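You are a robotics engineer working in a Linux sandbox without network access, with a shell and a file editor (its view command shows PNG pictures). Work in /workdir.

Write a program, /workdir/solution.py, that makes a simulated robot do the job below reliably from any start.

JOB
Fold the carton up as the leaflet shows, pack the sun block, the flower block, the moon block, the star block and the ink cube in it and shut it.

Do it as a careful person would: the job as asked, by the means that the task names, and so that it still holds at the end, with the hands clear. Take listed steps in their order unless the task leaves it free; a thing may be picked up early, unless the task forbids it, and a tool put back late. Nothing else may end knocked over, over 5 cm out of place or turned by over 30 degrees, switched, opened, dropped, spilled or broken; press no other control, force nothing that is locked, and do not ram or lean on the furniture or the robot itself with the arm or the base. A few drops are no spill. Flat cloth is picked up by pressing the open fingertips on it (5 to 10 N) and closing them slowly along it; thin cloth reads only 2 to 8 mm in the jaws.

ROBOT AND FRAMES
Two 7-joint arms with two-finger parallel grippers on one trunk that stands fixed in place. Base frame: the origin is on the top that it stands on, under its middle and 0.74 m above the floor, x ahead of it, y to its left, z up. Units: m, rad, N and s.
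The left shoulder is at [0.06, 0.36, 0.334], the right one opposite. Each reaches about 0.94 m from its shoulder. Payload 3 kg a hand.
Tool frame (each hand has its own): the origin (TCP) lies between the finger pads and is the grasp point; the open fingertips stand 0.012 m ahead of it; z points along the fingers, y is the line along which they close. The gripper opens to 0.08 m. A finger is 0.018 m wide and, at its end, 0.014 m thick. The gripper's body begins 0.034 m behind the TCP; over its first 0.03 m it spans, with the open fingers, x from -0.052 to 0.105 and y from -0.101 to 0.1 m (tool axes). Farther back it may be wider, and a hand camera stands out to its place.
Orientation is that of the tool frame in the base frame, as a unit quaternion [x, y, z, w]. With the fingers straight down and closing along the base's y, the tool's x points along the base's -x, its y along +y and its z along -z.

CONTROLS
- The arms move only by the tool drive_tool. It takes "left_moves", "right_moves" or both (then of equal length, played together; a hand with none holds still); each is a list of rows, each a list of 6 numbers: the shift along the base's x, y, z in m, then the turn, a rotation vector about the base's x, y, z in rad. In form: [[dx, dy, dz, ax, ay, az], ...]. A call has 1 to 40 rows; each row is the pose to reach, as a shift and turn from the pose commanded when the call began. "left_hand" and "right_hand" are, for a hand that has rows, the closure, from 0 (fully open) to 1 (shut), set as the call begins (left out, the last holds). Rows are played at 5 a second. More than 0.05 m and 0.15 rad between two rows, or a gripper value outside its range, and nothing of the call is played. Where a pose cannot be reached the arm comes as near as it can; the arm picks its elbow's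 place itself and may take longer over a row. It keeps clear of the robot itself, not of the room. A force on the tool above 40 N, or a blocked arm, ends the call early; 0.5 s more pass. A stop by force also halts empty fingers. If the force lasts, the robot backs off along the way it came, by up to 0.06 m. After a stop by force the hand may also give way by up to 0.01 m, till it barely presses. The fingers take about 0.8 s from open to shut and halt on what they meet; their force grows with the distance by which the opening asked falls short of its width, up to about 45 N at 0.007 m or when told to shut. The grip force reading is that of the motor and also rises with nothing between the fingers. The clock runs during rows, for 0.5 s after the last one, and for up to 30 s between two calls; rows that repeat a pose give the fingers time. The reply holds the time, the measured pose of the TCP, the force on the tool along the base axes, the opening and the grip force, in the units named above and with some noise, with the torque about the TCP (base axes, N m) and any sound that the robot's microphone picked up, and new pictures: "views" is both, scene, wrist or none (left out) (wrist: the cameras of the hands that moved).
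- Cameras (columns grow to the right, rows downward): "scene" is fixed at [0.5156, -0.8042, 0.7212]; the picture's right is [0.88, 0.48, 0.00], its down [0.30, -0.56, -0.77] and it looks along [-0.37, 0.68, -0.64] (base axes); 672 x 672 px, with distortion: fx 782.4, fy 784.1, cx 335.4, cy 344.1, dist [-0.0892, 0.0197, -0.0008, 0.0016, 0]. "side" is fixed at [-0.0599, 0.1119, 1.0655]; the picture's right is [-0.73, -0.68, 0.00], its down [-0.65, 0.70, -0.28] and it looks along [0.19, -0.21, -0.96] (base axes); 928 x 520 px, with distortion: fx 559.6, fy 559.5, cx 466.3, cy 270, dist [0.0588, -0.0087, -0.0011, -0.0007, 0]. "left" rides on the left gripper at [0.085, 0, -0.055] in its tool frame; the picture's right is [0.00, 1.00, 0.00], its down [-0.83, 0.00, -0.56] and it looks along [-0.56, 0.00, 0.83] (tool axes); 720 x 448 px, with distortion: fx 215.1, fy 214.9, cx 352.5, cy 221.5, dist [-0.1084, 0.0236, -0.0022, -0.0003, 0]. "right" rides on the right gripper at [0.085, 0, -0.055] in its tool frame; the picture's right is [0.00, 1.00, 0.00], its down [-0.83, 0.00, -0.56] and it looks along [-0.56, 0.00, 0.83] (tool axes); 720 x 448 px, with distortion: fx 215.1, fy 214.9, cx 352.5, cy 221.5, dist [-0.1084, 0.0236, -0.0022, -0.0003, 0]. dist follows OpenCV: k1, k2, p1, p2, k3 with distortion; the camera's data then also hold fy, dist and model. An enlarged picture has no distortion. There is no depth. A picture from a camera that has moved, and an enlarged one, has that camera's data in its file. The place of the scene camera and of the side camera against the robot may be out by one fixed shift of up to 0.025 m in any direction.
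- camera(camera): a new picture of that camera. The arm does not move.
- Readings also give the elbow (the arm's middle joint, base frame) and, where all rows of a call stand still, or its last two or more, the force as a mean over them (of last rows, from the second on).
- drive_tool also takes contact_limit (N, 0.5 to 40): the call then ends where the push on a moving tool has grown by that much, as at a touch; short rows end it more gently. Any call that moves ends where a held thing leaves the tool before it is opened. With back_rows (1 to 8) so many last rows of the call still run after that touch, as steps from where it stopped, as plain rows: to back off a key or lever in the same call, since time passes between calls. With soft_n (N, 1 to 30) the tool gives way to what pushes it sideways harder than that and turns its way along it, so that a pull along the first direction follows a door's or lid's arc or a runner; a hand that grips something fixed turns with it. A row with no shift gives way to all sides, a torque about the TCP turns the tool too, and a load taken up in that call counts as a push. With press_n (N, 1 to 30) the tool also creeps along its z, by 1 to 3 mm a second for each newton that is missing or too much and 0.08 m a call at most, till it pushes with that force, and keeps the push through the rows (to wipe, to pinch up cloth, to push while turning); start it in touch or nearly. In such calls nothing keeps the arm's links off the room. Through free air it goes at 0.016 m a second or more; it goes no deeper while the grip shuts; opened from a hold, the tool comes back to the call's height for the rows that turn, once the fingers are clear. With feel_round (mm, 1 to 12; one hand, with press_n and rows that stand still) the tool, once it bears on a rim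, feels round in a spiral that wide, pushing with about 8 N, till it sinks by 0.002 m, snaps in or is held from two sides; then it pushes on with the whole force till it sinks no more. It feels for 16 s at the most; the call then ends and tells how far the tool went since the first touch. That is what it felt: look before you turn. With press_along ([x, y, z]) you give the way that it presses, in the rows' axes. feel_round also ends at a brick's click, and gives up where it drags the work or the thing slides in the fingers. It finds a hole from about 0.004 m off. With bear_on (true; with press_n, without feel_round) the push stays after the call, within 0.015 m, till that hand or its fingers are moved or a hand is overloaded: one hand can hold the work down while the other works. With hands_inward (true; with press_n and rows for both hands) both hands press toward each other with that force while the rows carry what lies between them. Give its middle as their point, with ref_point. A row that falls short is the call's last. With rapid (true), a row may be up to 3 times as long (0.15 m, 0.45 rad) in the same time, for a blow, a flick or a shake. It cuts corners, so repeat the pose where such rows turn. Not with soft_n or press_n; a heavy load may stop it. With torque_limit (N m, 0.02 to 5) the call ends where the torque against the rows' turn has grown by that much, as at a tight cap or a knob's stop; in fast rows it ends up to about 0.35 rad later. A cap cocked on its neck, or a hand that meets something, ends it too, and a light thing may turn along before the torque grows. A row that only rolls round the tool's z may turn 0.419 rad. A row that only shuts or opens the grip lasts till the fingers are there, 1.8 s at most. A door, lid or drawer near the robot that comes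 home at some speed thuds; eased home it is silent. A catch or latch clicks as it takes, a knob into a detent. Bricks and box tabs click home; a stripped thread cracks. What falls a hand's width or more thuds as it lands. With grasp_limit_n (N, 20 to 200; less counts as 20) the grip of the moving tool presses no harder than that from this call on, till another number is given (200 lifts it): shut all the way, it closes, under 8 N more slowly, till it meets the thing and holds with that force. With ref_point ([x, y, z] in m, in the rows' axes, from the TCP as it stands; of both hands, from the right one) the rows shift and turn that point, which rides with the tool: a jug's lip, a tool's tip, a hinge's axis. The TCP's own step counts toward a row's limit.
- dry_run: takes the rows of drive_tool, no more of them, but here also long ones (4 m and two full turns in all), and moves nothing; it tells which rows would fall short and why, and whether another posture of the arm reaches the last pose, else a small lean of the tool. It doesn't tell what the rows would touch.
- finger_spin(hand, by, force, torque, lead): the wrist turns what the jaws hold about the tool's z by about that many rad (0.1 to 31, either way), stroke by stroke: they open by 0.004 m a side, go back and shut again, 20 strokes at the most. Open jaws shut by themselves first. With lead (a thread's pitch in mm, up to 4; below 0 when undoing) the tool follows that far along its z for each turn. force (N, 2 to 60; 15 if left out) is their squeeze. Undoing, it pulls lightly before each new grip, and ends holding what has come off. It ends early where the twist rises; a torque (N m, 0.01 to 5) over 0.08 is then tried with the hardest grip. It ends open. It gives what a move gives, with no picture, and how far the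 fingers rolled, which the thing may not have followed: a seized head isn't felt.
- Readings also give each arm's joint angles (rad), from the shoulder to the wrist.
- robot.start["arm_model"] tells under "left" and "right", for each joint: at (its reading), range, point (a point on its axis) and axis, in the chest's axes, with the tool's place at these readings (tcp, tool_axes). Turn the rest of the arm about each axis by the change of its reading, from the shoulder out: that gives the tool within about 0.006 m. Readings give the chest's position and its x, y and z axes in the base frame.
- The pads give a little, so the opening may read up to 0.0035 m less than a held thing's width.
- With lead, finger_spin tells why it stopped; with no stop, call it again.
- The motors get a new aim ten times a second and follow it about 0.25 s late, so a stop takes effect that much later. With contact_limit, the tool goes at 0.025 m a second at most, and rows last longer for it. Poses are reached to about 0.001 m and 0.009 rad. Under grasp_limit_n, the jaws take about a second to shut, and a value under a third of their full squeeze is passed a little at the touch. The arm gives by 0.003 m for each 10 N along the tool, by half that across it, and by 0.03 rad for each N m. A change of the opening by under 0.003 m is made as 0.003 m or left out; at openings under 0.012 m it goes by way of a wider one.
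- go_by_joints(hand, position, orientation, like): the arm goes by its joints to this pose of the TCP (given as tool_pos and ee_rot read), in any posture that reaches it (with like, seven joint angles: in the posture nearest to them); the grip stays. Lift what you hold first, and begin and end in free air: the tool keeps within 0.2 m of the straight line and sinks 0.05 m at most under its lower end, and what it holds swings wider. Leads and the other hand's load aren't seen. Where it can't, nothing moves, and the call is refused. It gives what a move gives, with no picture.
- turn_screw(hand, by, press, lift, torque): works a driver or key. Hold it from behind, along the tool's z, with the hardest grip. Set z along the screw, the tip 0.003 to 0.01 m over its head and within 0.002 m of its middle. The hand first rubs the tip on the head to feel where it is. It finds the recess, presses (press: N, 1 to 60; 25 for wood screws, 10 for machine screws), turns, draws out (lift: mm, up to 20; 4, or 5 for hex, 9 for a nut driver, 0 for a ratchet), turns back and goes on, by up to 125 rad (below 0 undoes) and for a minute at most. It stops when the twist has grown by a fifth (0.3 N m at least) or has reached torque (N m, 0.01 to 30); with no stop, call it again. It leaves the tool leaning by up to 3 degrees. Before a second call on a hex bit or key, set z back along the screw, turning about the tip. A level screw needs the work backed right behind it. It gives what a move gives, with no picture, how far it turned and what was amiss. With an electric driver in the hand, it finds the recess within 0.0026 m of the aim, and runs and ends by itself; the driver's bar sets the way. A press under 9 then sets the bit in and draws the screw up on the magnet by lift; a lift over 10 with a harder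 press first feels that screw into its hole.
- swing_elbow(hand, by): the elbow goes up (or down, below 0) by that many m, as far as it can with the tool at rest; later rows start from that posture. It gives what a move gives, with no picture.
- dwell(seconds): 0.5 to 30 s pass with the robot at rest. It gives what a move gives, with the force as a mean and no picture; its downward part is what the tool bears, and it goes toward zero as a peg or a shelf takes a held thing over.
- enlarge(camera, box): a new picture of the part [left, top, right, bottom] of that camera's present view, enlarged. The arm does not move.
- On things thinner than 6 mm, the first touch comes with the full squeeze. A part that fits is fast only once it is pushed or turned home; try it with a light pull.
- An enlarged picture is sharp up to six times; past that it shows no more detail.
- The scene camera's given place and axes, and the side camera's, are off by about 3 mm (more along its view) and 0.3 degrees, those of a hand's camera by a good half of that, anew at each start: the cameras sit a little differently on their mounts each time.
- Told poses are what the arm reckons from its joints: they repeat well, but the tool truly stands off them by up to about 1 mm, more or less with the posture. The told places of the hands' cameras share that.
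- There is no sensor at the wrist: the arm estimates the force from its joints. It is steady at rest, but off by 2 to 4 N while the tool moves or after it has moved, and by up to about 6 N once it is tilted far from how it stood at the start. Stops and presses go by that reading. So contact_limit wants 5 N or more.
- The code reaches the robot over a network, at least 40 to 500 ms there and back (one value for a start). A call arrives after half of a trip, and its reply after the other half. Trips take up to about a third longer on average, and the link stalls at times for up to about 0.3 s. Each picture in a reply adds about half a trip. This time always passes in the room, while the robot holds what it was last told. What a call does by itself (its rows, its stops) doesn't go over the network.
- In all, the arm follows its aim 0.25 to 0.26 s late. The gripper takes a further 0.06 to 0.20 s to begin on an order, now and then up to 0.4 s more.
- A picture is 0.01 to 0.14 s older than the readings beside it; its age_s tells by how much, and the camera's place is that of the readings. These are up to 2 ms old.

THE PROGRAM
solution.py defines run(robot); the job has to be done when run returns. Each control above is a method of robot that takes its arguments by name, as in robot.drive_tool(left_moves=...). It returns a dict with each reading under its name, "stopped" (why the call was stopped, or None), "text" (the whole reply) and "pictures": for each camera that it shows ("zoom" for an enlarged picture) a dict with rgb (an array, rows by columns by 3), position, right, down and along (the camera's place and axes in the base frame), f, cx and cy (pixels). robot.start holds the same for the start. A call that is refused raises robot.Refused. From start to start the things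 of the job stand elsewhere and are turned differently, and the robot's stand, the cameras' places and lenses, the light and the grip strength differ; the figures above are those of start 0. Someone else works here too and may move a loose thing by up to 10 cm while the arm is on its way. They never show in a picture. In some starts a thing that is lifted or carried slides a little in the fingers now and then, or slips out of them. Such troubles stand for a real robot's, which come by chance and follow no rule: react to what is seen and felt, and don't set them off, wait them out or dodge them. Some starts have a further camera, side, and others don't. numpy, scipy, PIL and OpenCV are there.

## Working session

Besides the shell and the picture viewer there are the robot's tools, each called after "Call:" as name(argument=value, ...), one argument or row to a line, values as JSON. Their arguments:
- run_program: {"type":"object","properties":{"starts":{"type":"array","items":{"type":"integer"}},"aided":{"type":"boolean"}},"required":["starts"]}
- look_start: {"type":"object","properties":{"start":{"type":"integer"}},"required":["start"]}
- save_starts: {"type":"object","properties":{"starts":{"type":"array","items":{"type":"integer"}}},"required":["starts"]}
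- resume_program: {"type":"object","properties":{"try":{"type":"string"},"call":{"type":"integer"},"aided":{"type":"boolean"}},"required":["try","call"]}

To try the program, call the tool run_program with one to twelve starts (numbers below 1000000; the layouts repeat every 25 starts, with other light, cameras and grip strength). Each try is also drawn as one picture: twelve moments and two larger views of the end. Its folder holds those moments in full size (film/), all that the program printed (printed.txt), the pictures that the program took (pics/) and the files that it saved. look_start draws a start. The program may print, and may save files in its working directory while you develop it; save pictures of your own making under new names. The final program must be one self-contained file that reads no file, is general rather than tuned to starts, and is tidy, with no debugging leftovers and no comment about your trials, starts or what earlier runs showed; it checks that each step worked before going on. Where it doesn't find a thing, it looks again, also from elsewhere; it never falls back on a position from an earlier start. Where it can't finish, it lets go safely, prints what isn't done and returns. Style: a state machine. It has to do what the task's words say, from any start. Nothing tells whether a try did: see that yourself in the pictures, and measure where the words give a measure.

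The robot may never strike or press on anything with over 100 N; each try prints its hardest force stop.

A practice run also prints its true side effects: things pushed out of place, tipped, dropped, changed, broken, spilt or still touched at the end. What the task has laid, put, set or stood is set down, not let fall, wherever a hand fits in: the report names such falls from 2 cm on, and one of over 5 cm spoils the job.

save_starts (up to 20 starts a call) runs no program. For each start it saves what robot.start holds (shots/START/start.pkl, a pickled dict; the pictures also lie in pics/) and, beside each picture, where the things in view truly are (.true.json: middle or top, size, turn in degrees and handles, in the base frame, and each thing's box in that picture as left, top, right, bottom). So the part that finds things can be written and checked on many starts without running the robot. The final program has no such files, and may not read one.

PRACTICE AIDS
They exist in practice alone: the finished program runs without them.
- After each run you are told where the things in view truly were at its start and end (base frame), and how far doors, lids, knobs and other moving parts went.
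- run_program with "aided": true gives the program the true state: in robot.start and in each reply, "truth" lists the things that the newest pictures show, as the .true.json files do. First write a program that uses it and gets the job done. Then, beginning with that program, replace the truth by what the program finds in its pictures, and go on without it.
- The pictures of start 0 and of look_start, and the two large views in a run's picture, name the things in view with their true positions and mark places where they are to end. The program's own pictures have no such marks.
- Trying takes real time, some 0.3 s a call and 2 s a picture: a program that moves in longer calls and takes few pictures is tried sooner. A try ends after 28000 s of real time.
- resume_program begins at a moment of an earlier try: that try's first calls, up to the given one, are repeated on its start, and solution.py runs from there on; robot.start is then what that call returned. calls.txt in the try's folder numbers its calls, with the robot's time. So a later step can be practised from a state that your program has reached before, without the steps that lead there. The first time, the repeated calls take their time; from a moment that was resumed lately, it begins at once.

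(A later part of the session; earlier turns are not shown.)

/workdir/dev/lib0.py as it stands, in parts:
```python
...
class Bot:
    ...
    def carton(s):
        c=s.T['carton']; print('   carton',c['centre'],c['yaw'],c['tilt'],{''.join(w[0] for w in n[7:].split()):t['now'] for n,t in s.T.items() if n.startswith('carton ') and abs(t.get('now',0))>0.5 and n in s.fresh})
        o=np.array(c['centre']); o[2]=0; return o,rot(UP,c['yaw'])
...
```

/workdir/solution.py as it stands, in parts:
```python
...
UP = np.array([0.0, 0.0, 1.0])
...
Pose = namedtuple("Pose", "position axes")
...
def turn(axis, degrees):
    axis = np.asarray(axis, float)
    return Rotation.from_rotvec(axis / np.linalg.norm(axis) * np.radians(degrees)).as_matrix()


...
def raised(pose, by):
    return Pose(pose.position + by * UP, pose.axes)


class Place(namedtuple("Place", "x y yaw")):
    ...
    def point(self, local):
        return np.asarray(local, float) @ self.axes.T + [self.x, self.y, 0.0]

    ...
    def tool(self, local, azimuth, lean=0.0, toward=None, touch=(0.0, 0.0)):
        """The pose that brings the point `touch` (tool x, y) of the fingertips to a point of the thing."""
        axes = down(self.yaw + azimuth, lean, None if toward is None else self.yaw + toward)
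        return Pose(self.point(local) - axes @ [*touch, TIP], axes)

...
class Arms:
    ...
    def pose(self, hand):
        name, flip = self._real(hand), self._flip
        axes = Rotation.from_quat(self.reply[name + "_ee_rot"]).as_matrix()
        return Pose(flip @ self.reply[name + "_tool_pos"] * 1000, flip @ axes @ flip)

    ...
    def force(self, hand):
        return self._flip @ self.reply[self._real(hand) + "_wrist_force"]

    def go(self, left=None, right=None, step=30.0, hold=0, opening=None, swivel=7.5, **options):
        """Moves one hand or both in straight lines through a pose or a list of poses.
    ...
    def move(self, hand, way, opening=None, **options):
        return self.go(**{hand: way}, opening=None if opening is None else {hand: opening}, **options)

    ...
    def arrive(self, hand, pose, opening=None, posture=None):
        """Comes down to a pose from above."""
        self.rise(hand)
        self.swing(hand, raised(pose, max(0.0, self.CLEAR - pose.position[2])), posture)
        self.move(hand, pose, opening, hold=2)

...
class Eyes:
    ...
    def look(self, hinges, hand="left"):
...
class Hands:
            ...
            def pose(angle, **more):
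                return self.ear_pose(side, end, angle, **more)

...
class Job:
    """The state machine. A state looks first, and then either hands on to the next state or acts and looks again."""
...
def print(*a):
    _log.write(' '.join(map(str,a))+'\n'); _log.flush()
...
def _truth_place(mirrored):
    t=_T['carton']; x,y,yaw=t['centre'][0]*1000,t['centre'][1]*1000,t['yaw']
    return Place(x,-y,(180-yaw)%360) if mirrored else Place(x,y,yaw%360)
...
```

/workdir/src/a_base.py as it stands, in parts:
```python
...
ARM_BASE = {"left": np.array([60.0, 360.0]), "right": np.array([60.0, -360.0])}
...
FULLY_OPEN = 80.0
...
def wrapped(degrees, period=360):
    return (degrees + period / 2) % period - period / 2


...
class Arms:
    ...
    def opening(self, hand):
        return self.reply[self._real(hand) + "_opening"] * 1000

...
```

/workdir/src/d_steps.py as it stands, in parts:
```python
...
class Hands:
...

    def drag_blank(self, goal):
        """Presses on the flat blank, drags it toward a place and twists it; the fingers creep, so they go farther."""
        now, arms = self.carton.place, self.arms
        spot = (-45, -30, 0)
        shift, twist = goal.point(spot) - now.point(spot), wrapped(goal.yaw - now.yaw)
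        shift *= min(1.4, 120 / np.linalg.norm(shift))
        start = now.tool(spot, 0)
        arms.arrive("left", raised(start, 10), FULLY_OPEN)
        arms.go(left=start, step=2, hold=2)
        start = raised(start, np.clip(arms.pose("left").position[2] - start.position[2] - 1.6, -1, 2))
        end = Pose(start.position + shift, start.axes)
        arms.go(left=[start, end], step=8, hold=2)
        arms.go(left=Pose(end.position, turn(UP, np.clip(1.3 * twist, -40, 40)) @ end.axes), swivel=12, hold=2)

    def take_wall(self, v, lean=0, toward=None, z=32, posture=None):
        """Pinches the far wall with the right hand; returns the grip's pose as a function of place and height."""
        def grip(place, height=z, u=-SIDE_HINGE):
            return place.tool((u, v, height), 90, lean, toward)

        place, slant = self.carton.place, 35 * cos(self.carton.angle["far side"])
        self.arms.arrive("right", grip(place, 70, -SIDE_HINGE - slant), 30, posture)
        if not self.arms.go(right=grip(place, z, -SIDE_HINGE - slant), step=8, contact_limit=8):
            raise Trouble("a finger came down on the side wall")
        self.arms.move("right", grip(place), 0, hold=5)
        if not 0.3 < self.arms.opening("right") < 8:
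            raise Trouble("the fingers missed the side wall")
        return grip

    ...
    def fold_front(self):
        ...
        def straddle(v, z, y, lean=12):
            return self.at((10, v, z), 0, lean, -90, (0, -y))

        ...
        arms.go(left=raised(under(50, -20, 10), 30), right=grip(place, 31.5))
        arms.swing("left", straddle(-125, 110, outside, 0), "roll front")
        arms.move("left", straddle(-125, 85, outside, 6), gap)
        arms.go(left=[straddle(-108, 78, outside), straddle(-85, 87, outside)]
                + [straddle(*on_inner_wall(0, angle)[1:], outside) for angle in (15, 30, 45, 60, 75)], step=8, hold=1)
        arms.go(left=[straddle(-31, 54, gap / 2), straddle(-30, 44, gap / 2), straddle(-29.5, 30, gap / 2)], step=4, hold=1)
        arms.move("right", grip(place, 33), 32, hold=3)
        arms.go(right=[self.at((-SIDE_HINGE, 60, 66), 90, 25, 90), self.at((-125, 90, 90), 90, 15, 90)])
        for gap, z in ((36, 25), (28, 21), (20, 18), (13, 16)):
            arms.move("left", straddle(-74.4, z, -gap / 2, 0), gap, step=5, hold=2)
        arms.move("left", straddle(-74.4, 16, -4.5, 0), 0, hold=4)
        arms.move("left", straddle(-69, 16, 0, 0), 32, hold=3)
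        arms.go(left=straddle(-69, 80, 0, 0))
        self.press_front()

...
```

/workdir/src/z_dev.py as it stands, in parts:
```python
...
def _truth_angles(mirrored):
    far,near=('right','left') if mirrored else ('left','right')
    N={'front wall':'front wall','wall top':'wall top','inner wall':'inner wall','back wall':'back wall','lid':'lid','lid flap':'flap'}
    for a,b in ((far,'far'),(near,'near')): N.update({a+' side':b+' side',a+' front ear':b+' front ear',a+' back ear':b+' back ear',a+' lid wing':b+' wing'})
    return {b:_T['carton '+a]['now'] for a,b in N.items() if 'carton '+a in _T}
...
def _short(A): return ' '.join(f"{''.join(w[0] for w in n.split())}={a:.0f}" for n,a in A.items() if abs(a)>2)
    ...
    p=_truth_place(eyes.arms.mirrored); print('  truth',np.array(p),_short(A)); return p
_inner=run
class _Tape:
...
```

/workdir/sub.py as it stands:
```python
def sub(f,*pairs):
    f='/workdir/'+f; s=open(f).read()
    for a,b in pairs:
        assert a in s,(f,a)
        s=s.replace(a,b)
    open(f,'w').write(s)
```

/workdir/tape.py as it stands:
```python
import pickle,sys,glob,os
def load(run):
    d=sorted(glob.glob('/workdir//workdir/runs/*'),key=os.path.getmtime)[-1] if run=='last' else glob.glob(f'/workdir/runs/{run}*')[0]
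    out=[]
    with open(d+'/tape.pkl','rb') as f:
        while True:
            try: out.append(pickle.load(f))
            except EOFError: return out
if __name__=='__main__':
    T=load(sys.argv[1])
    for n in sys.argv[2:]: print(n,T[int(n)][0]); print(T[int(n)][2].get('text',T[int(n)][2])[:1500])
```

```bash
cd /workdir && cat > dev/p1.py <<'E'

def _probe(self):
    self.eyes.look(()); arms=self.arms
    def where():
        o=arms.robot.camera(camera='left'); return _truth_place(False)
    def trial(tag,d,tw,depth,step=4,lean=0,op=80,spot=(-45,-20,0),**opt):
        now=where(); start=now.tool(spot,0,lean,180,(-9.5 if lean else 0,0))
        arms.move('left',raised(start,12),op,hold=2)
        arms.go(left=raised(start,3-depth),step=2,hold=2); f0=arms.force('left'); p0=arms.pose('left').position; a=where()
        try: arms.go(left=Pose(arms.aim['left'].position+d,turn(UP,tw)@start.axes),step=step,swivel=2,**opt)
        except Trouble as t: print('TROUBLE',t)
        f1=arms.force('left'); p1=arms.pose('left').position; b=where()
        print('RES',tag,'z',p0[2].round(1),'f0',f0,'f1',f1,'finger',(p1-p0),'card',b.point(spot)[:2]-a.point(spot)[:2],'yaw',b.yaw-a.yaw,'of',tw)
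        arms.go(left=raised(arms.aim['left'],15))
    arms.arrive('left',raised(self.carton.place.tool((-45,-30,0),0),12),80)
    X=np.array([60.,30,0]); S=(-106,0,0)
    trial('base d8',X,15,8); trial('base d8 lean10',X,15,8,lean=10); trial('base d8 twist',0*X,15,8)
    trial('side d8',-X,-15,8,spot=S); trial('side d4',X,15,4,spot=S); trial('side d8 twist',0*X,-15,8,spot=S); trial('side d4 twist',0*X,15,4,spot=S)
    trial('side d4 lean10',-X,-15,4,lean=10,spot=S); trial('side d6 lean10',X,15,6,lean=10,spot=S)
    trial('inner wall d6 twist',0*X,15,6,spot=(-60,-97,0))
Job.place_blank=_probe
E
./mk 059 31; cat dev/p1.py >> solution.py
```

```text
ok ('/workdir/runs/059_start7/tape.pkl',31)
```

Call:
resume_program(
  try="059_start7",
  call=31,
  aided=true,
)

```text
start 7: the program ran to its end; ended at 73 s after 4 calls; force stops 0; side effects: order tray was pushed out of place; picture: runs/063_start7/film.png
truly, at the start (base frame, m): carton middle [0.107, -0.188, 0.002], turned 162.0 degrees; sun block middle [0.035, 0.104, 0.014], turned -85.0 degrees; carton inside top [0.107, -0.19, 0.003], turned 162.0 degrees; flower block middle [0.096, 0.109, 0.014], turned -85.0 degrees; moon block middle [0.218, 0.119, 0.014], turned -85.0 degrees; star block middle [0.278, 0.125, 0.014], turned -85.0 degrees; ink cube middle [0.157, 0.114, 0.014], turned -85.0 degrees; yellow t-shirt middle [0.481, 0.3, 0.036], its own corners (two of the hem, then the upper outer ends) [[0.402, 0.295, 0.005], [0.474, 0.303, 0.005], [0.53, 0.201, 0.005], [0.426, 0.376, 0.005]], the middle of its top edge [0.565, 0.277, 0.009], 20% lying open; blue basket middle [0.478, 0.29, 0.04], turned -90.0 degrees; box folding leaflet middle [0.401, -0.256, 0.133], turned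 -91.0 degrees
truly, at the end (base frame, m): carton middle [0.107, -0.188, 0.002], turned 162.0 degrees; sun block middle [0.058, 0.211, 0.014], turned -90.0 degrees; carton inside top [0.107, -0.19, 0.003], turned 162.0 degrees; flower block middle [0.119, 0.212, 0.014], turned -90.0 degrees; moon block middle [0.241, 0.212, 0.014], turned -90.0 degrees; star block middle [0.302, 0.212, 0.014], turned -90.0 degrees; ink cube middle [0.18, 0.212, 0.014], turned -90.0 degrees; carton left side middle [0.208, -0.222, 0.002], turned to -0.0 degrees (shut 90.0, open 0.0); carton front wall middle [0.137, -0.097, 0.002], turned to -0.0 degrees (shut 90.0, open 0.0); carton left front ear middle [0.238, -0.129, 0.002], turned to -0.0 degrees (shut 90.0, open 0.0); carton wall top middle [0.146, -0.071, 0.002], turned to -0.0 degrees (shut 90.0, open 0.0); carton back wall middle [0.077, -0.28, 0.002], turned to -0.0 degrees (shut 90.0, open 0.0); carton left back ear middle [0.178, -0.313, 0.002], turned to 0.0 degrees (shut 90.0, open 0.0); carton inner wall middle [0.155, -0.044, 0.002], turned to 0.0 degrees (shut 90.0, open 0.0); carton right side middle [0.006, -0.155, 0.002], turned to -0.0 degrees (shut 90.0, open 0.0); carton right front ear middle [0.037, -0.063, 0.002], turned to -0.0 degrees (shut 90.0, open 0.0)
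truly, parts that move: carton left front ear turns from 90 (shut) to 0 (open) degrees: -0 at the start, -0 to -0 on the way, -0 at the end; carton left side turns from 90 (shut) to 0 (open) degrees: -0 at the start, -0 to -0 on the way, -0 at the end; carton front wall turns from 90 (shut) to 0 (open) degrees: -0 at the start, -0 to -0 on the way, -0 at the end; carton wall top turns from 90 (shut) to 0 (open) degrees: -0 at the start, -0 to -0 on the way, -0 at the end; carton inner wall turns from 90 (shut) to 0 (open) degrees: 0 at the start, 0 to 0 on the way, 0 at the end; carton left back ear turns from 90 (shut) to 0 (open) degrees: 0 at the start, 0 to 0 on the way, 0 at the end; carton back wall turns from 90 (shut) to 0 (open) degrees: -0 at the start, -0 to -0 on the way, -0 at the end; carton right front ear turns from 90 (shut) to 0 (open) degrees: -0 at the start, -0 to -0 on the way, -0 at the end
```

```bash
cd /workdir && grep -h 'RES\|TROUBLE\|Error' runs/063*/log.txt | cut -c1-200
```

```text
(no output)
```

```bash
cd /workdir && ./lg 063 | tail -8
```

```text
#35     ~~~~~~~~~^^^^^^^^^^^^^^^^^^^^^^^^^^^^^^^^^^^
#35   File "solution.py", line 197, in move
#35     return self.go(**{hand: way}, opening=None if opening is None else {hand: opening}, **options)
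#35            ~~~~~~~^^^^^^^^^^^^^^^^^^^^^^^^^^^^^^^^^^^^^^^^^^^^^^^^^^^^^^^^^^^^^^^^^^^^^^^^^^^^^^^^
#35   File "solution.py", line 172, in go
#35     raise Trouble("a pose was out of reach")
#35 <run_path>.Trouble: a pose was out of reach
#35 
```

```bash
cd /workdir && python3 -c "
from tape import load
T=load('063')
for i in (33,35):
    print('\n'.join(l for l in T[i][2]['text'].split('\n') if not l.startswith(('chest','head')))); print('---')
"
```

```text
t: 71.6
left_tool_pos: [0.1594, -0.1729, 0.0254]
left_ee_rot: [0.155, 0.988, 0.001, 0.001]
left_wrist_force: [0.5, 0.2, 0.8]
left_mean force: [0.74, -0.06, 0.81]
left_ft_torque: [0.13, 0.07, 0.2]
left_opening: 0.0799
left_grasp_force: 0.2
left_joint angles: [1.354, 0.555, 0.028, 2.211, -0.049, 0.379, 1.112]
left_elbow: [0.1091, 0.1291, 0.559]
right_tool_pos: [0.35, -0.48, 0.33]
right_ee_rot: [0.086, 0.996, 0.002, 0.0]
right_wrist_force: [1.0, -0.8, -2.0]
right_mean force: [1.02, -0.82, -2.03]
right_ft_torque: [0.05, 0.2, -0.12]
right_opening: 0.018
right_grasp_force: 0.1
right_joint angles: [-0.38, -0.761, -0.012, 2.756, -0.007, 1.147, -0.215]
right_elbow: [-0.0871, -0.302, 0.6199]
left joints allow a turn about the tool's z of: [4.538, -1.047]
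---
t: 73.3
left_tool_pos: [0.1575, -0.1797, 0.0259]
left_ee_rot: [0.155, 0.988, 0.001, 0.001]
left_wrist_force: [1.8, 0.6, -0.2]
left_ft_torque: [0.2, 0.31, 0.23]
left_opening: 0.0799
left_grasp_force: 0.0
left_joint angles: [1.36, 0.564, 0.028, 2.187, -0.049, 0.393, 1.117]
left_elbow: [0.1079, 0.1261, 0.5567]
left hand out of reach, approached as far as the arm can: row 1 (row 1: the arm would meet the robot's body; short by 0.004 m and 0.0 rad)
right_tool_pos: [0.35, -0.48, 0.33]
right_ee_rot: [0.086, 0.996, 0.002, 0.0]
right_wrist_force: [1.0, -0.8, -2.0]
right_ft_torque: [0.03, 0.19, -0.12]
right_opening: 0.018
right_grasp_force: 0.1
right_joint angles: [-0.38, -0.761, -0.012, 2.756, -0.007, 1.147, -0.215]
right_elbow: [-0.0871, -0.302, 0.6199]
left joints allow a turn about the tool's z of: [0.0, -0.873]
---
```

```bash
cd /workdir && sed -i "s/trial('base d8',X,15,8); /trial('base d8',X,15,8,spot=(-45,-45,0)); /" dev/p1.py && ./mk 059 31; cat dev/p1.py >> solution.py
```

```text
ok ('/workdir/runs/059_start7/tape.pkl',31)
```

Call:
resume_program(
  try="059_start7",
  call=31,
  aided=true,
)

```text
start 7: the program ran to its end; ended at 157 s after 72 calls; force stops 0; side effects: order tray was pushed out of place; picture: runs/064_start7/film.png
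truly, at the start (base frame, m): carton middle [0.107, -0.188, 0.002], turned 162.0 degrees; sun block middle [0.035, 0.104, 0.014], turned -85.0 degrees; carton inside top [0.107, -0.19, 0.003], turned 162.0 degrees; flower block middle [0.096, 0.109, 0.014], turned -85.0 degrees; moon block middle [0.218, 0.119, 0.014], turned -85.0 degrees; star block middle [0.278, 0.125, 0.014], turned -85.0 degrees; ink cube middle [0.157, 0.114, 0.014], turned -85.0 degrees; yellow t-shirt middle [0.481, 0.3, 0.036], its own corners (two of the hem, then the upper outer ends) [[0.402, 0.295, 0.005], [0.474, 0.303, 0.005], [0.53, 0.201, 0.005], [0.426, 0.376, 0.005]], the middle of its top edge [0.565, 0.277, 0.009], 20% lying open; blue basket middle [0.478, 0.29, 0.04], turned -90.0 degrees; box folding leaflet middle [0.401, -0.256, 0.133], turned -91.0 degrees
truly, at the end (base frame, m): carton middle [0.249, -0.184, 0.002], turned -164.0 degrees; sun block middle [0.058, 0.211, 0.014], turned -90.0 degrees; carton inside top [0.25, -0.185, 0.003], turned -164.0 degrees; flower block middle [0.119, 0.212, 0.014], turned -90.0 degrees; moon block middle [0.241, 0.212, 0.014], turned -90.0 degrees; star block middle [0.302, 0.212, 0.014], turned -90.0 degrees; ink cube middle [0.18, 0.212, 0.014], turned -90.0 degrees; carton left front ear middle [0.324, -0.061, 0.002], turned to 0.7 degrees (shut 90.0, open 0.0); carton front wall middle [0.223, -0.091, 0.002], turned to 0.0 degrees (shut 90.0, open 0.0); carton wall top middle [0.215, -0.064, 0.002], turned to -0.2 degrees (shut 90.0, open 0.0); carton inner wall middle [0.207, -0.038, 0.002], turned to 0.2 degrees (shut 90.0, open 0.0); carton left side middle [0.351, -0.154, 0.002], turned to 0.0 degrees (shut 90.0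, open 0.0); carton right front ear middle [0.12, -0.119, 0.002], turned to 0.1 degrees (shut 90.0, open 0.0); carton right side middle [0.147, -0.213, 0.002], turned to 0.2 degrees (shut 90.0, open 0.0); carton left back ear middle [0.378, -0.246, 0.002], turned to 0.4 degrees (shut 90.0, open 0.0); carton back wall middle [0.276, -0.276, 0.002], turned to -0.0 degrees (shut 90.0, open 0.0)
truly, parts that move: carton left front ear turns from 90 (shut) to 0 (open) degrees: -0 at the start, -0 to 0.7 on the way, 0.7 at the end; carton left side turns from 90 (shut) to 0 (open) degrees: -0 at the start, -0 to 0.1 on the way, 0 at the end; carton front wall turns from 90 (shut) to 0 (open) degrees: -0 at the start, -0 to 0.1 on the way, 0 at the end; carton wall top turns from 90 (shut) to 0 (open) degrees: -0 at the start, -0.2 to 0.4 on the way, -0.2 at the end; carton inner wall turns from 90 (shut) to 0 (open) degrees: 0 at the start, 0 to 0.2 on the way, 0.2 at the end; carton left back ear turns from 90 (shut) to 0 (open) degrees: 0 at the start, 0 to 0.4 on the way, 0.4 at the end; carton back wall turns from 90 (shut) to 0 (open) degrees: -0 at the start, -0 to -0 on the way, -0 at the end; carton right front ear turns from 90 (shut) to 0 (open) degrees: -0 at the start, -0 to 0.1 on the way, 0.1 at the end
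```

```bash
cd /workdir && grep -h 'RES\|TROUBLE\|Trouble' runs/064*/log.txt | cut -c1-200
```

```text
RES base d8 z 15.0 f0 [-0.5  3.3 17.7] f1 [-6.9 -4.2 15.2] finger [58.2 27.  -0.1] card [52.4 19.6] yaw 8.0 of 15
RES base d8 lean10 z 16.3 f0 [-2.7  5.5 17.1] f1 [-5.6 -3.4 14.3] finger [58.6 27.3 -0.2] card [51.9 17.5] yaw 8.0 of 15
RES base d8 twist z 14.7 f0 [-1.9  4.6 18.1] f1 [ 1.4  0.3 14.9] finger [ 1.5 -1.5  0.4] card [-0.6 -3.1] yaw 9.0 of 15
RES side d8 z 14.9 f0 [-0.2  2.1 17.6] f1 [ 6.7  1.5 14.3] finger [-56.2 -30.1   0.1] card [-51.1 -25.3] yaw -11.0 of -15
RES side d4 z 14.8 f0 [-0.8  2.3  9.3] f1 [-4.7 -2.4  8.1] finger [59.2 29.   0.2] card [53.4 22.5] yaw 10.0 of 15
RES side d8 twist z 15.0 f0 [-2.5  6.  17.8] f1 [-1.3 -0.6 14.9] finger [ 0.4 -1.8 -0.2] card [ 2.7 -2.6] yaw -9.0 of -15
RES side d4 twist z 15.0 f0 [-0.9  1.7  8.6] f1 [1.2 1.1 7.7] finger [-0.2 -0.8  0. ] card [-2.1 -0.8] yaw 5.0 of 15
RES side d4 lean10 z 16.3 f0 [-0.6  0.4  7.2] f1 [4.4 0.9 8.4] finger [-58.3 -29.4   0. ] card [-50.4 -25.6] yaw -9.0 of -15
RES side d6 lean10 z 16.2 f0 [-1.9  1.  14.1] f1 [-4.8 -3.8 11. ] finger [58.4 28.4  0. ] card [56.  26.2] yaw 12.0 of 15
RES inner wall d6 twist z 15.1 f0 [-1.2  3.  15.7] f1 [ 1.5 -0.5 11.6] finger [ 0.5 -1.   0. ] card [-0.6 -2. ] yaw 10.0 of 15
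```

```bash
cd /workdir && python3 - <<'E'
s=open('src/d_steps.py').read()
a=s.index('    def drag_blank'); b=s.index('    def take_wall')
s=s[:a]+'''    def drag_blank(self, goal):
        """Presses on the flat blank and drags it to a place; the fingers creep on it, so they go a little farther."""
        now, arms = self.carton.place, self.arms
        spot = max(((-106, 0, 0), (-40, -97, 0)), key=lambda spot: min(
            190, np.linalg.norm(now.point(spot)[:2] - ARM_BASE["right"])))
        shift, twist = goal.point(spot) - now.point(spot), wrapped(goal.yaw - now.yaw)
        start = now.tool(spot, 0)
        arms.arrive("left", raised(start, 10), FULLY_OPEN)
        arms.go(left=raised(start, -3.5), step=2, hold=2)
        end = Pose(arms.aim["left"].position + 1.1 * shift, turn(UP, 1.15 * twist + np.clip(twist, -3, 3)) @ start.axes)
        arms.go(left=end, step=4, swivel=2, hold=2)
        arms.go(left=raised(end, 10), step=4)

'''+s[b:]
open('src/d_steps.py','w').write(s)
E
for i in 7 4 5 22; do ./fk $i 2>&1| cut -c1-200 | grep 'drag'; done; ./mk 059 31
```

```text
ok ('/workdir/runs/059_start7/tape.pkl',31)
```

Call:
resume_program(
  try="059_start7",
  call=31,
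  aided=true,
)

```text
start 7: the program ran to its end; ended at 68 s after 1 calls; force stops 0; side effects: order tray was pushed out of place; picture: runs/065_start7/film.png
truly, at the start (base frame, m): carton middle [0.107, -0.188, 0.002], turned 162.0 degrees; sun block middle [0.035, 0.104, 0.014], turned -85.0 degrees; carton inside top [0.107, -0.19, 0.003], turned 162.0 degrees; flower block middle [0.096, 0.109, 0.014], turned -85.0 degrees; moon block middle [0.218, 0.119, 0.014], turned -85.0 degrees; star block middle [0.278, 0.125, 0.014], turned -85.0 degrees; ink cube middle [0.157, 0.114, 0.014], turned -85.0 degrees; yellow t-shirt middle [0.481, 0.3, 0.036], its own corners (two of the hem, then the upper outer ends) [[0.402, 0.295, 0.005], [0.474, 0.303, 0.005], [0.53, 0.201, 0.005], [0.426, 0.376, 0.005]], the middle of its top edge [0.565, 0.277, 0.009], 20% lying open; blue basket middle [0.478, 0.29, 0.04], turned -90.0 degrees; box folding leaflet middle [0.401, -0.256, 0.133], turned -91.0 degrees
truly, at the end (base frame, m): carton middle [0.107, -0.188, 0.002], turned 162.0 degrees; sun block middle [0.058, 0.211, 0.014], turned -90.0 degrees; carton inside top [0.107, -0.19, 0.003], turned 162.0 degrees; flower block middle [0.119, 0.212, 0.014], turned -90.0 degrees; moon block middle [0.241, 0.212, 0.014], turned -90.0 degrees; star block middle [0.302, 0.212, 0.014], turned -90.0 degrees; ink cube middle [0.18, 0.212, 0.014], turned -90.0 degrees; carton left front ear middle [0.238, -0.129, 0.002], turned to -0.0 degrees (shut 90.0, open 0.0); carton left side middle [0.208, -0.222, 0.002], turned to -0.0 degrees (shut 90.0, open 0.0); carton front wall middle [0.137, -0.097, 0.002], turned to -0.0 degrees (shut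 90.0, open 0.0); carton wall top middle [0.146, -0.071, 0.002], turned to -0.0 degrees (shut 90.0, open 0.0); carton inner wall middle [0.155, -0.044, 0.002], turned to 0.0 degrees (shut 90.0, open 0.0); carton left back ear middle [0.178, -0.313, 0.002], turned to 0.0 degrees (shut 90.0, open 0.0); carton back wall middle [0.077, -0.28, 0.002], turned to -0.0 degrees (shut 90.0, open 0.0); carton right front ear middle [0.037, -0.063, 0.002], turned to -0.0 degrees (shut 90.0, open 0.0); carton right side middle [0.006, -0.155, 0.002], turned to -0.0 degrees (shut 90.0, open 0.0)
truly, parts that move: carton left front ear turns from 90 (shut) to 0 (open) degrees: -0 at the start, -0 to -0 on the way, -0 at the end; carton left side turns from 90 (shut) to 0 (open) degrees: -0 at the start, -0 to -0 on the way, -0 at the end; carton front wall turns from 90 (shut) to 0 (open) degrees: -0 at the start, -0 to -0 on the way, -0 at the end; carton wall top turns from 90 (shut) to 0 (open) degrees: -0 at the start, -0 to -0 on the way, -0 at the end; carton inner wall turns from 90 (shut) to 0 (open) degrees: 0 at the start, 0 to 0 on the way, 0 at the end; carton left back ear turns from 90 (shut) to 0 (open) degrees: 0 at the start, 0 to 0 on the way, 0 at the end; carton back wall turns from 90 (shut) to 0 (open) degrees: -0 at the start, -0 to -0 on the way, -0 at the end; carton right front ear turns from 90 (shut) to 0 (open) degrees: -0 at the start, -0 to -0 on the way, -0 at the end
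```

```bash
cd /workdir && sed -i 's/| cut -c1-220/| grep -v "^#[0-9]*  *[~^]*$\\|^#[0-9]*     " | cut -c1-220/' lg && ./lg 065
```

```text
/workdir/runs/065_start7
 === live from here
#31   truth [ 107. -188.  162.] 
#32 REFUSED it found no way there; nothing moved
#32 Traceback (most recent call last):
#32   File "solution.py", line 1003, in run
#32   File "solution.py", line 931, in run
#32   File "solution.py", line 835, in place_blank
#32   File "solution.py", line 470, in drag_blank
#32   File "solution.py", line 227, in arrive
#32   File "solution.py", line 211, in swing
#32   File "solution.py", line 997, in call
#32 Refused: it found no way there; nothing moved
```

```bash
cd /workdir && python3 - <<'E'
from sub import sub
sub('src/d_steps.py',('''        spot = max(((-106, 0, 0), (-40, -97, 0)), key=lambda spot: min(
            190, np.linalg.norm(now.point(spot)[:2] - ARM_BASE["right"])))
''','''        spot = (-104, -55, 0)
'''))
E
for i in 7 4 5 22; do ./fk $i 2>&1| cut -c1-200 | grep 'drag'; done; ./mk 059 31
```

```text
ok ('/workdir/runs/059_start7/tape.pkl',31)
```

Call:
resume_program(
  try="059_start7",
  call=31,
  aided=true,
)

```text
start 7: the program ran to its end; ended at 467 s after 159 calls; force stops 0; side effects: order tray was pushed out of place; gift box front is still touched; gift box inner is still touched; picture: runs/066_start7/film.png
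truly, at the start (base frame, m): carton middle [0.107, -0.188, 0.002], turned 162.0 degrees; sun block middle [0.035, 0.104, 0.014], turned -85.0 degrees; carton inside top [0.107, -0.19, 0.003], turned 162.0 degrees; flower block middle [0.096, 0.109, 0.014], turned -85.0 degrees; moon block middle [0.218, 0.119, 0.014], turned -85.0 degrees; star block middle [0.278, 0.125, 0.014], turned -85.0 degrees; ink cube middle [0.157, 0.114, 0.014], turned -85.0 degrees; yellow t-shirt middle [0.481, 0.3, 0.036], its own corners (two of the hem, then the upper outer ends) [[0.402, 0.295, 0.005], [0.474, 0.303, 0.005], [0.53, 0.201, 0.005], [0.426, 0.376, 0.005]], the middle of its top edge [0.565, 0.277, 0.009], 20% lying open; blue basket middle [0.478, 0.29, 0.04], turned -90.0 degrees; box folding leaflet middle [0.401, -0.256, 0.133], turned -91.0 degrees
truly, at the end (base frame, m): carton middle [0.38, 0.236, 0.291], turned 170.0 degrees; sun block middle [0.058, 0.211, 0.014], turned -90.0 degrees; carton inside top [0.38, 0.234, 0.292], turned 170.0 degrees; flower block middle [0.119, 0.212, 0.014], turned -90.0 degrees; moon block middle [0.241, 0.212, 0.014], turned -90.0 degrees; star block middle [0.302, 0.212, 0.014], turned -90.0 degrees; ink cube middle [0.18, 0.212, 0.014], turned -90.0 degrees; carton inner wall middle [0.39, 0.293, 0.326], turned to 99.6 degrees (shut 90.0, open 0.0); carton front wall middle [0.391, 0.303, 0.325], turned to 89.2 degrees (shut 90.0, open 0.0); carton wall top middle [0.39, 0.296, 0.35], turned to 72.8 degrees (shut 90.0, open 0.0); carton right front ear middle [0.339, 0.308, 0.325], turned to 89.5 degrees (shut 90.0, open 0.0); carton left front ear middle [0.443, 0.29, 0.326], turned to 89.5 degrees (shut 90.0, open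 0.0); carton right side middle [0.298, 0.246, 0.315], turned to 88.3 degrees (shut 90.0, open 0.0); carton left side middle [0.46, 0.218, 0.316], turned to 88.3 degrees (shut 90.0, open 0.0); carton right back ear middle [0.314, 0.175, 0.307], turned to 89.5 degrees (shut 90.0, open 0.0); carton left back ear middle [0.421, 0.153, 0.307], turned to 82.9 degrees (shut 90.0, open 0.0)
truly, parts that move: carton left front ear turns from 90 (shut) to 0 (open) degrees: -0 at the start, -1.6 to 145.1 on the way, 89.5 at the end; carton left side turns from 90 (shut) to 0 (open) degrees: -0 at the start, -0 to 135.7 on the way, 88.3 at the end; carton front wall turns from 90 (shut) to 0 (open) degrees: -0 at the start, -0 to 90.7 on the way, 89.2 at the end; carton wall top turns from 90 (shut) to 0 (open) degrees: -0 at the start, -0.3 to 97.6 on the way, 72.8 at the end; carton inner wall turns from 90 (shut) to 0 (open) degrees: 0 at the start, 0 to 99.6 on the way, 99.6 at the end; carton left back ear turns from 90 (shut) to 0 (open) degrees: 0 at the start, -2.5 to 141.3 on the way, 82.9 at the end; carton back wall turns from 90 (shut) to 0 (open) degrees: -0 at the start, -0.8 to 0.2 on the way, 0 at the end; carton right front ear turns from 90 (shut) to 0 (open) degrees: -0 at the start, -0 to 149.3 on the way, 89.5 at the end
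```

```bash
cd /workdir && ./lg 066
```

```text
/workdir/runs/066_start7
 === live from here
#31   truth [ 107. -188.  162.] 
#37 STATE place_blank
#40   truth [ 258. -140.  180.] 
#48   truth [ 255. -124.  181.] 
#48 STATE fold_sides
#80   truth [ 253. -120.  180.] fs=80 ns=79
#80 STATE fold_ears
#91   truth [260. -40. 180.] fs=80 ns=79
#114   truth [258. -39. 181.] fs=74 ffe=86 ns=70 nfe=89
#125   truth [277. -12. 180.] fs=81 ffe=86 ns=70 nfe=89
#148   truth [278. -12. 180.] fs=77 ffe=86 fbe=84 ns=80 nfe=89 nbe=90
#148 STATE fold_front
#185   truth [ 283. -213.  180.] fw=89 wt=75 iw=96 fs=88 ffe=90 fbe=83 ns=88 nfe=90 nbe=90
#185 STATE fold_wings
#190 Traceback (most recent call last):
#190   File "solution.py", line 1002, in run
#190   File "solution.py", line 930, in run
#190   File "solution.py", line 863, in fold_wings
#190   File "solution.py", line 807, in brought_to
#190   File "solution.py", line 490, in carry
#190   File "solution.py", line 486, in take_wall
#190 <run_path>.Trouble: the fingers missed the side wall
```

```bash
cd /workdir && ./lg 066 148 186; ls runs/066*/film runs/066*/pics | tr '\n' ' '; grep -n "straddle\|def front\|def roll" -n dev/s*.py | head; sed -n 1,200p dev/s3.py | cut -c1-250
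```

```text
/workdir/runs/066_start7
#148 enlar
  truth [278. -12. 180.] fs=77 ffe=86 fbe=84 ns=80 nfe=89 nbe=90
STATE fold_ears
STATE fold_front
#149 go_by l=380,301,330 F=0,-2,0 op=56
#150 go_by r=368,-62,140 F=0,-1,1 op=0
#151 drive r=367,-61,82 F=-0,-3,3 op=30
#152 drive r=368,-61,44 F=-0,-2,2 op=30
#153 drive r=360,-62,44 F=2,-2,2 op=3
#154 drive r=344,-164,58 F=0,0,1 op=3
#155 go_by l=317,84,140 F=1,-1,0 op=56
#156 drive l=317,82,16 F=1,-0,2 op=0
#157 drive l=317,70,16 F=-1,8,1 op=0
#158 drive l=317,65,33 F=-1,8,2 op=0 r=344,-169,44 F=1,-12,8 op=3
#159 drive l=317,-31,106 F=1,1,0 op=0
#160 drive l=307,-72,64 F=-2,-0,8 op=0
#161 dwell
#162 drive l=317,37,80 F=1,-1,0 op=0
#163 drive l=317,54,110 F=1,-2,-1 op=0 r=344,-164,44 F=-1,-2,3 op=3
#164 go_by l=252,46,123 F=0,-2,-0 op=0
#165 drive l=252,48,94 F=-0,-2,2 op=46
#166 drive l=252,-44,69 F=-0,-2,4 op=46
#167 drive l=252,-61,43 F=-1,1,11 op=46
#168 drive r=344,-164,45 F=-0,-2,1 op=32
#169 drive r=387,-209,103 F=0,-1,-0 op=32
#170 drive l=252,-59,39 F=1,-2,1 op=36
#171 drive l=252,-56,36 F=0,-3,6 op=27
#172 drive l=252,-52,35 F=-0,-4,7 op=20
#173 drive l=253,-50,35 F=-0,-4,11 op=18
#174 drive l=253,-48,34 F=0,-4,10 op=18
#175 drive l=252,-46,30 F=-1,-0,0 op=32
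#176 drive l=252,-46,93 F=0,-1,-2 op=32
#177 drive l=262,-47,83 F=-1,-1,1 op=15
#178 drive l=262,-47,69 F=-0,-1,1 op=15
#179 drive l=262,-47,58 F=1,-1,0 op=14
#180 drive l=262,-47,83 F=-0,0,0 op=14
#181 drive r=387,-209,140 F=-1,-1,0 op=32
#182 go_by r=350,-480,330 F=2,-1,-0 op=32
#183 drive l=262,-46,140 F=2,-1,0 op=14
#184 go_by l=287,-150,260 F=1,0,-1 op=14
#185 enlar
  truth [ 283. -213.  180.] fw=89 wt=75 iw=96 fs=88 ffe=90 fbe=83 ns=88 nfe=90 nbe=90
STATE fold_wings
#186 go_by l=380,300,330 F=0,-2,1 op=14
runs/066_start7/film: 00_68s.png 01_90s.png 02_102s.png 03_122s.png 04_152s.png 05_183s.png 06_205s.png 07_251s.png 08_299s.png 09_371s.png 10_412s.png 11_467s.png  runs/066_start7/pics: 043_zoom.json 043_zoom.png 055_zoom.json 055_zoom.png 065_zoom.json 065_zoom.png 106_zoom.json 106_zoom.png 119_zoom.json 119_zoom.png 146_zoom.json 146_zoom.png 158_zoom.json 158_zoom.png 185_zoom.json 185_zoom.png 225_zoom.json 225_zoom.png dev/s3.py:1:def front1(x):
dev/s3.py:24:def front2(x):
dev/s3.py:41:def front3(x):
def front1(x):
    b=x.b; B=x.B
    def G(z,u=-82): return B.pose((u,42,z),90,(0,0),20,90)
    b.go(right=[B.pose((0,42,70),120,(0,0),10,270),G(66,-86)],grip={'right':0.55})
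    b.go(right=[G(32,-86)],step=0.015); b.go(right=[G(32)],grip={'right':1},hold=4)
    L=103.6; B=x.B=Box(0.262,-0.03,180)
    def F(th,pre,lam,h=12):
        t=np.radians(th); l=np.radians(lam)
        return B.pose((-55,-72.4-L*np.cos(t)-1.5*np.sin(t)+h*np.sin(l)+pre,1.5+L*np.sin(t)-h*np.cos(l)),-90,(-9.5,0),lam,-90)
    b.go(left=F(9,-14,15),right=G(46),grip={'left':1},step=0.01,hold=1,tag='lifted'); rep(x,'left')
    b.go(left=F(9,3.5,15),step=0.003,hold=1,tag='seat'); rep(x,'left')
    b.go(left=[F(13,4,15),F(18,4,15)],right=[G(38),G(29.5)],step=0.003,hold=1,tag='18'); rep(x,'left')
    b.go(left=[F(t,3,15) for t in (25,32,40)],step=0.006,hold=1,tag='40'); rep(x,'left')
    b.both=1
    for a in ((50,2,12),(60,2,8),(70,1,5),(75,1,4),(80,1,3),(85,1,3),(90,0,3)):
        b.go(left=F(*a),step=0.006,hold=1,tag=str(a[0])); print(b.last['right_ft_torque'])
        if a[0] in (70,80,90): rep(x,'left')
    def T(ps,r=42):
        a=np.radians(ps); return B.pose((-45,-72.4+r*np.sin(a)-1.5*np.cos(a),50+r*np.cos(a)+1.5*np.sin(a)),-90,(-9.5,0),3+ps/6,-90)
    for ps in (15,30,60,90):
        b.go(left=[T(ps-10),T(ps)],step=0.006,hold=1,tag=f'top {ps}'); rep(x,'left')
    x.r.dwell(seconds=5)
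    b.go(left=[T(p) for p in (70,50,30,10)]+[F(t,-3,10) for t in (80,65,50)],step=0.012,hold=1,tag='off'); rep(x,'left')
def front2(x):
    b=x.b; B=x.B=Box(0.265,-0.07,180); b.both=0
    def Q(v,z,y,lam,u=10): return B.pose((u,v,z),0,(0,y),lam,-90)
    sg=np.sign((down(B.yaw)@[0,1,0])@(B.C@[0,1,0]))
    w=46
    b.go(left=[Q(-125,85,sg*(w/2+14),6)],right=B.pose((-82,44,31.5),90,(0,0),26,90),grip={'left':1-w/80}); rep(x,'left')
    def T(ps,r=42):
        a=np.radians(ps); return Q(-72.4+r*np.sin(a)-1.5*np.cos(a),50+r*np.cos(a)+1.5*np.sin(a),sg*(w/2+14),12)
    b.go(left=[Q(-108,78,sg*(w/2+14),12),Q(-85,87,sg*(w/2+14),12)]+[T(p) for p in (15,30,45,60,75)],step=0.008,hold=1,tag='75'); rep(x,'left')
    b.go(left=[Q(-31,54,sg*w/2,12),Q(-30,44,sg*w/2,12)],step=0.005,hold=1,tag='in'); rep(x,'left')
    b.go(left=[Q(-29.5,30,sg*w/2,12)],step=0.005,hold=1,tag='down'); rep(x,'left')
    b.go(right=B.pose((-82,44,33),90,(0,0),26,90),grip={'right':0.6},hold=3)
    b.go(right=[B.pose((-82,60,66),90,(0,0),26,90),B.pose((-82,130,80),90,(0,0),10,90)])
    for w,z in ((36,25),(28,21),(20,18),(13,16)):
        b.go(left=Q(-74.4,z,-sg*w/2,0),grip={'left':1-w/80},step=0.005,hold=2,tag=f'w {w}'); rep(x,'left')
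    b.go(left=Q(-74.4,16,-sg*4.5,0),grip={'left':1},hold=4,tag='shut'); rep(x,'left')
    b.go(left=Q(-69,16,0,0),grip={'left':0.6},hold=3); b.go(left=Q(-69,80,0,0),tag='free'); rep(x,'left')
def front3(x):
    b=x.b; B=x.B
    for z in (56,51,49,47,45):
        b.go(left=B.pose((0,-68,z),0),grip={'left':1},step=0.01 if z>55 else 0.002,hold=3,tag=f'top {z}')
        if z<50: rep(x,'left')
    b.go(left=B.pose((0,-68,70),0)); rep(x,'left')
```

```bash
cd /workdir && grep -n -A32 "75\b" runs/056*/log.txt | grep -n "" | sed -n 1,2p >/dev/null; grep -n "seat\|\[w \|w 36\|w 28\|w 20\|w 13\|shut\|free\|top 4\|down\|\[in\|click" runs/056*/log.txt | cut -c1-240 | head -30
```

```text
30:[seat] #10 t=26.2 
175:[seat] #99 t=235.8 
243:[in] #130 t=280.8 
247:[down] #132 t=282.5 
255:[w 36] #136 t=287.3 
258:[w 28] #138 t=288.9 STOP stopped in row 3 (left hand): the held thing left the tool; the commanded pose is now the measured one
261:[w 20] #140 t=290.5 
264:[w 13] #142 t=291.9 
267:[shut] #144 t=294.3 
272:[free] #147 t=297.8 
279:    ['heard: click, click']
280:[top 49] #151 t=303.6 
283:[top 47] #153 t=305.3 
286:[top 45] #155 t=306.9 
367:[seat] #192 t=369.2 
513:[free] #287 t=555.4 
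```

```bash
cd /workdir && sed -n '175,177p;238,290p' runs/056*/log.txt | cut -c1-250
```

```text
[seat] #99 t=235.8 
   l p=317 153 16 e=0.2 2.4 -0.6 F=-1 10 -0 op=0
   carton [0.262, -0.033, 0.009] -180.0 4 {'ls': 85.7, 'lfe': 86.5, 'lbe': 83.1, 'rbe': 89.9, 'fw': 1.0}
   r p=347 -120 45 e=0.1 -0.6 1.3 F=0 2 1 op=2
   carton [0.265, -0.07, 0.009] -180.0 6 {'ls': 89.6, 'lfe': 86.8, 'lbe': 83.0, 'rbe': 89.8, 'rfe': 88.2, 'bw': 6.0, 'fw': 46.3, 'wt': 54.5, 'iw': 4.1}
[75] #128 t=278.4 
   l p=256 1 68 e=0.6 -0.5 1.0 F=-1 -0 3 op=46
   carton [0.264, -0.072, 0.004] -180.0 2 {'ls': 89.9, 'lfe': 89.1, 'lbe': 83.0, 'rs': 85.5, 'rbe': 89.8, 'rfe': 98.8, 'bw': 2.0, 'fw': 80.5, 'wt': 83.7, 'iw': 8.3}
[in] #130 t=280.8 
   l p=256 -15 54 e=0.8 -0.1 1.6 F=-1 0 6 op=46
   carton [0.265, -0.074, 0.002] -180.0 0 {'ls': 89.9, 'lfe': 90.0, 'lbe': 83.0, 'rs': 91.6, 'rbe': 89.8, 'rfe': 104.5, 'fw': 90.5, 'wt': 90.1, 'iw': 11.1}
   hand gap 12 at row 2 of 4
[down] #132 t=282.5 
   l p=256 -17 42 e=1.5 -1.7 4.1 F=0 -1 10 op=46
   carton [0.264, -0.074, 0.002] -180.0 0 {'ls': 89.8, 'lfe': 92.3, 'lbe': 83.0, 'rs': 90.4, 'rbe': 89.8, 'rfe': 94.7, 'fw': 89.7, 'wt': 85.5, 'iw': 38.0}
   hand gap 12 at row 0 of 4
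[] #134 t=284.1 
   r p=347 -120 45 e=-0.2 -0.4 -0.1 F=-0 1 -0 op=32
[] #135 t=285.9 
   r p=347 -203 92 e=0.0 -0.4 -0.5 F=1 -0 0 op=32
[w 36] #136 t=287.3 
   l p=256 -14 38 e=0.6 0.0 0.1 F=0 -2 0 op=36
   carton [0.265, -0.07, 0.002] -180.0 0 {'ls': 89.4, 'lfe': 89.5, 'lbe': 82.8, 'rs': 89.5, 'rfe': 89.5, 'fw': 87.6, 'wt': 89.8, 'iw': 47.0}
[w 28] #138 t=288.9 STOP stopped in row 3 (left hand): the held thing left the tool; the commanded pose is now the measured one
   l p=256 -10 35 e=0.5 -0.6 1.1 F=0 -1 2 op=27
   carton [0.265, -0.07, 0.002] -180.0 0 {'ls': 89.2, 'lfe': 89.5, 'lbe': 82.8, 'rs': 89.1, 'rfe': 89.5, 'fw': 88.2, 'wt': 89.2, 'iw': 61.1}
[w 20] #140 t=290.5 
   l p=256 -9 35 e=0.7 -3.0 3.8 F=-0 -5 7 op=19
   carton [0.265, -0.072, 0.002] -180.0 0 {'ls': 89.2, 'lfe': 89.5, 'lbe': 82.7, 'rs': 89.2, 'rfe': 89.5, 'fw': 88.7, 'wt': 90.9, 'iw': 70.7}
[w 13] #142 t=291.9 
   l p=256 -6 35 e=1.1 -3.8 5.8 F=-3 -4 12 op=16
   carton [0.265, -0.071, 0.002] -180.0 0 {'ls': 88.6, 'lfe': 89.7, 'lbe': 82.7, 'rs': 88.6, 'rfe': 89.7, 'fw': 89.1, 'wt': 80.4, 'iw': 86.0}
[shut] #144 t=294.3 
   l p=256 -3 34 e=0.8 -2.9 4.9 F=-1 -4 12 op=9
   carton [0.265, -0.071, 0.002] -180.0 1 {'ls': 88.6, 'lfe': 89.6, 'lbe': 82.3, 'rs': 88.6, 'rfe': 89.6, 'bw': -0.8, 'fw': 89.7, 'wt': 77.3, 'iw': 103.1}
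[] #146 t=296.6 
   l p=255 -1 29 e=0.2 -0.2 0.1 F=0 -0 1 op=32
[free] #147 t=297.8 
   l p=255 -1 93 e=0.1 0.3 -0.4 F=-1 -0 -2 op=32
   carton [0.265, -0.07, 0.002] -180.0 0 {'ls': 88.6, 'lfe': 89.6, 'lbe': 82.3, 'rs': 88.6, 'rfe': 89.6, 'fw': 89.6, 'wt': 77.4, 'iw': 101.5}
[top 56] #149 t=300.4 
   l p=266 -2 69 e=0.5 -0.4 -0.2 F=-1 0 1 op=0
[top 51] #150 t=302.2 
   l p=265 -3 66 e=0.4 -0.8 1.7 F=-0 -0 4 op=0
    ['heard: click, click']
[top 49] #151 t=303.6 
   l p=265 -3 66 e=0.4 -1.0 3.5 F=-1 1 10 op=0
   carton [0.265, -0.07, 0.002] -180.0 0 {'ls': 88.8, 'lfe': 89.8, 'lbe': 82.3, 'rs': 88.8, 'rfe': 89.8, 'fw': 89.7, 'wt': 80.8, 'iw': 98.3}
[top 47] #153 t=305.3 
   l p=266 -3 66 e=0.8 -1.3 5.4 F=-2 1 12 op=0
   carton [0.265, -0.07, 0.002] -180.0 0 {'ls': 88.8, 'lfe': 90.5, 'lbe': 82.3, 'rs': 88.8, 'rfe': 90.5, 'fw': 90.3, 'wt': 80.9, 'iw': 98.1}
[top 45] #155 t=306.9 
   l p=266 -4 65 e=0.8 -1.7 7.0 F=-2 1 17 op=0
   carton [0.265, -0.07, 0.002] -180.0 0 {'ls': 88.9, 'lfe': 90.8, 'lbe': 82.3, 'rs': 88.9, 'rfe': 90.8, 'fw': 90.5, 'wt': 83.6, 'iw': 95.5}
[] #157 t=308.0 
   l p=265 -2 83 e=-0.2 0.3 -0.3 F=-0 -0 -2 op=0
```

```bash
cd /workdir && python3 - <<'E'
from sub import sub
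sub('src/d_steps.py',('''        for gap, z in ((36, 25), (28, 21), (20, 18), (13, 16)):
            arms.move("left", straddle(-74.4, z, -gap / 2, 0), gap, step=5, hold=2)
        arms.move("left", straddle(-74.4, 16, -4.5, 0), 0, hold=4)
        arms.move("left", straddle(-69, 16, 0, 0), 32, hold=3)
''','''        for gap, z in ((36, 25), (28, 21), (22, 17), (28, 11)):
            arms.move("left", straddle(-74.4, z, -gap / 2, 0), gap, step=5, hold=2)
            _peek(arms)
        for _ in range(4):
            arms.move("left", straddle(-74.4, 12, -4.5, 0), 0, hold=4)
            _peek(arms)
            if arms.opening("left") < 11:
                break
            arms.move("left", straddle(-72, 11, -12, 0), 28, hold=3)
        arms.move("left", straddle(-69, 14, 0, 0), 50, hold=3)
        _peek(arms)
'''))
sub('src/z_dev.py',('_inner=run','''def _peek(arms,cam='left'):
    arms.robot.camera(camera=cam); print('  peek',np.array(_truth_place(arms.mirrored)),round(_T['carton']['centre'][2]*1000),_short(_truth_angles(arms.mirrored)))
_inner=run'''))
E
./mk 066 169
```

```text
ok ('/workdir/runs/066_start7/tape.pkl',169)
```

Call:
resume_program(
  try="066_start7",
  call=169,
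  aided=true,
)

```text
start 7: the program ran to its end; ended at 883 s after 221 calls; force stops 0; side effects: none; picture: runs/067_start7/film.png
truly, at the start (base frame, m): carton middle [0.107, -0.188, 0.002], turned 162.0 degrees; sun block middle [0.035, 0.104, 0.014], turned -85.0 degrees; carton inside top [0.107, -0.19, 0.003], turned 162.0 degrees; flower block middle [0.096, 0.109, 0.014], turned -85.0 degrees; moon block middle [0.218, 0.119, 0.014], turned -85.0 degrees; star block middle [0.278, 0.125, 0.014], turned -85.0 degrees; ink cube middle [0.157, 0.114, 0.014], turned -85.0 degrees; yellow t-shirt middle [0.481, 0.3, 0.036], its own corners (two of the hem, then the upper outer ends) [[0.402, 0.295, 0.005], [0.474, 0.303, 0.005], [0.53, 0.201, 0.005], [0.426, 0.376, 0.005]], the middle of its top edge [0.565, 0.277, 0.009], 20% lying open; blue basket middle [0.478, 0.29, 0.04], turned -90.0 degrees; box folding leaflet middle [0.401, -0.256, 0.133], turned -91.0 degrees
truly, at the end (base frame, m): carton middle [0.196, -0.069, 0.002], turned -166.0 degrees; sun block middle [0.217, -0.035, 0.013], turned -76.0 degrees; carton inside top [0.197, -0.071, 0.003], turned -166.0 degrees; flower block middle [0.163, -0.049, 0.013], turned -76.0 degrees; moon block middle [0.172, -0.083, 0.013], turned 14.0 degrees; star block middle [0.209, -0.113, 0.013], turned 14.0 degrees; ink cube middle [0.226, -0.07, 0.013], turned -76.0 degrees; box folding leaflet middle [0.528, -0.234, 0.133], turned -97.0 degrees; fabric ink pad middle [0.506, -0.622, 0.015], turned -84.0 degrees; folded yellow t-shirt middle [0.163, -0.635, 0.031], turned -89.0 degrees; carton left side middle [0.276, -0.05, 0.026], turned to 89.6 degrees (shut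 90.0, open 0.0); carton left lid wing middle [0.271, -0.055, 0.032], turned to 94.8 degrees (shut 90.0, open 0.0); folded yellow t-shirt middle [0.173, -0.631, 0.01], turned -91.0 degrees; carton left back ear middle [0.266, -0.123, 0.026], turned to 89.4 degrees (shut 90.0, open 0.0); green tray middle [0.508, -0.66, 0.008], turned -87.0 degrees; fabric stamp middle [0.51, -0.7, 0.035], turned -90.0 degrees
truly, parts that move: carton left front ear turns from 90 (shut) to 0 (open) degrees: -0 at the start, -1.6 to 145.1 on the way, 89.6 at the end; carton left side turns from 90 (shut) to 0 (open) degrees: -0 at the start, -0 to 135.7 on the way, 89.6 at the end; carton front wall turns from 90 (shut) to 0 (open) degrees: -0 at the start, -0 to 90.7 on the way, 89.4 at the end; carton wall top turns from 90 (shut) to 0 (open) degrees: -0 at the start, -0.3 to 97.8 on the way, 84.1 at the end; carton inner wall turns from 90 (shut) to 0 (open) degrees: 0 at the start, 0 to 107.8 on the way, 95 at the end; carton left back ear turns from 90 (shut) to 0 (open) degrees: 0 at the start, -2.5 to 141.3 on the way, 89.4 at the end; carton back wall turns from 90 (shut) to 0 (open) degrees: -0 at the start, -0.8 to 90.5 on the way, 87.4 at the end; carton right front ear turns from 90 (shut) to 0 (open) degrees: -0 at the start, -0 to 149.3 on the way, 89.6 at the end
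```

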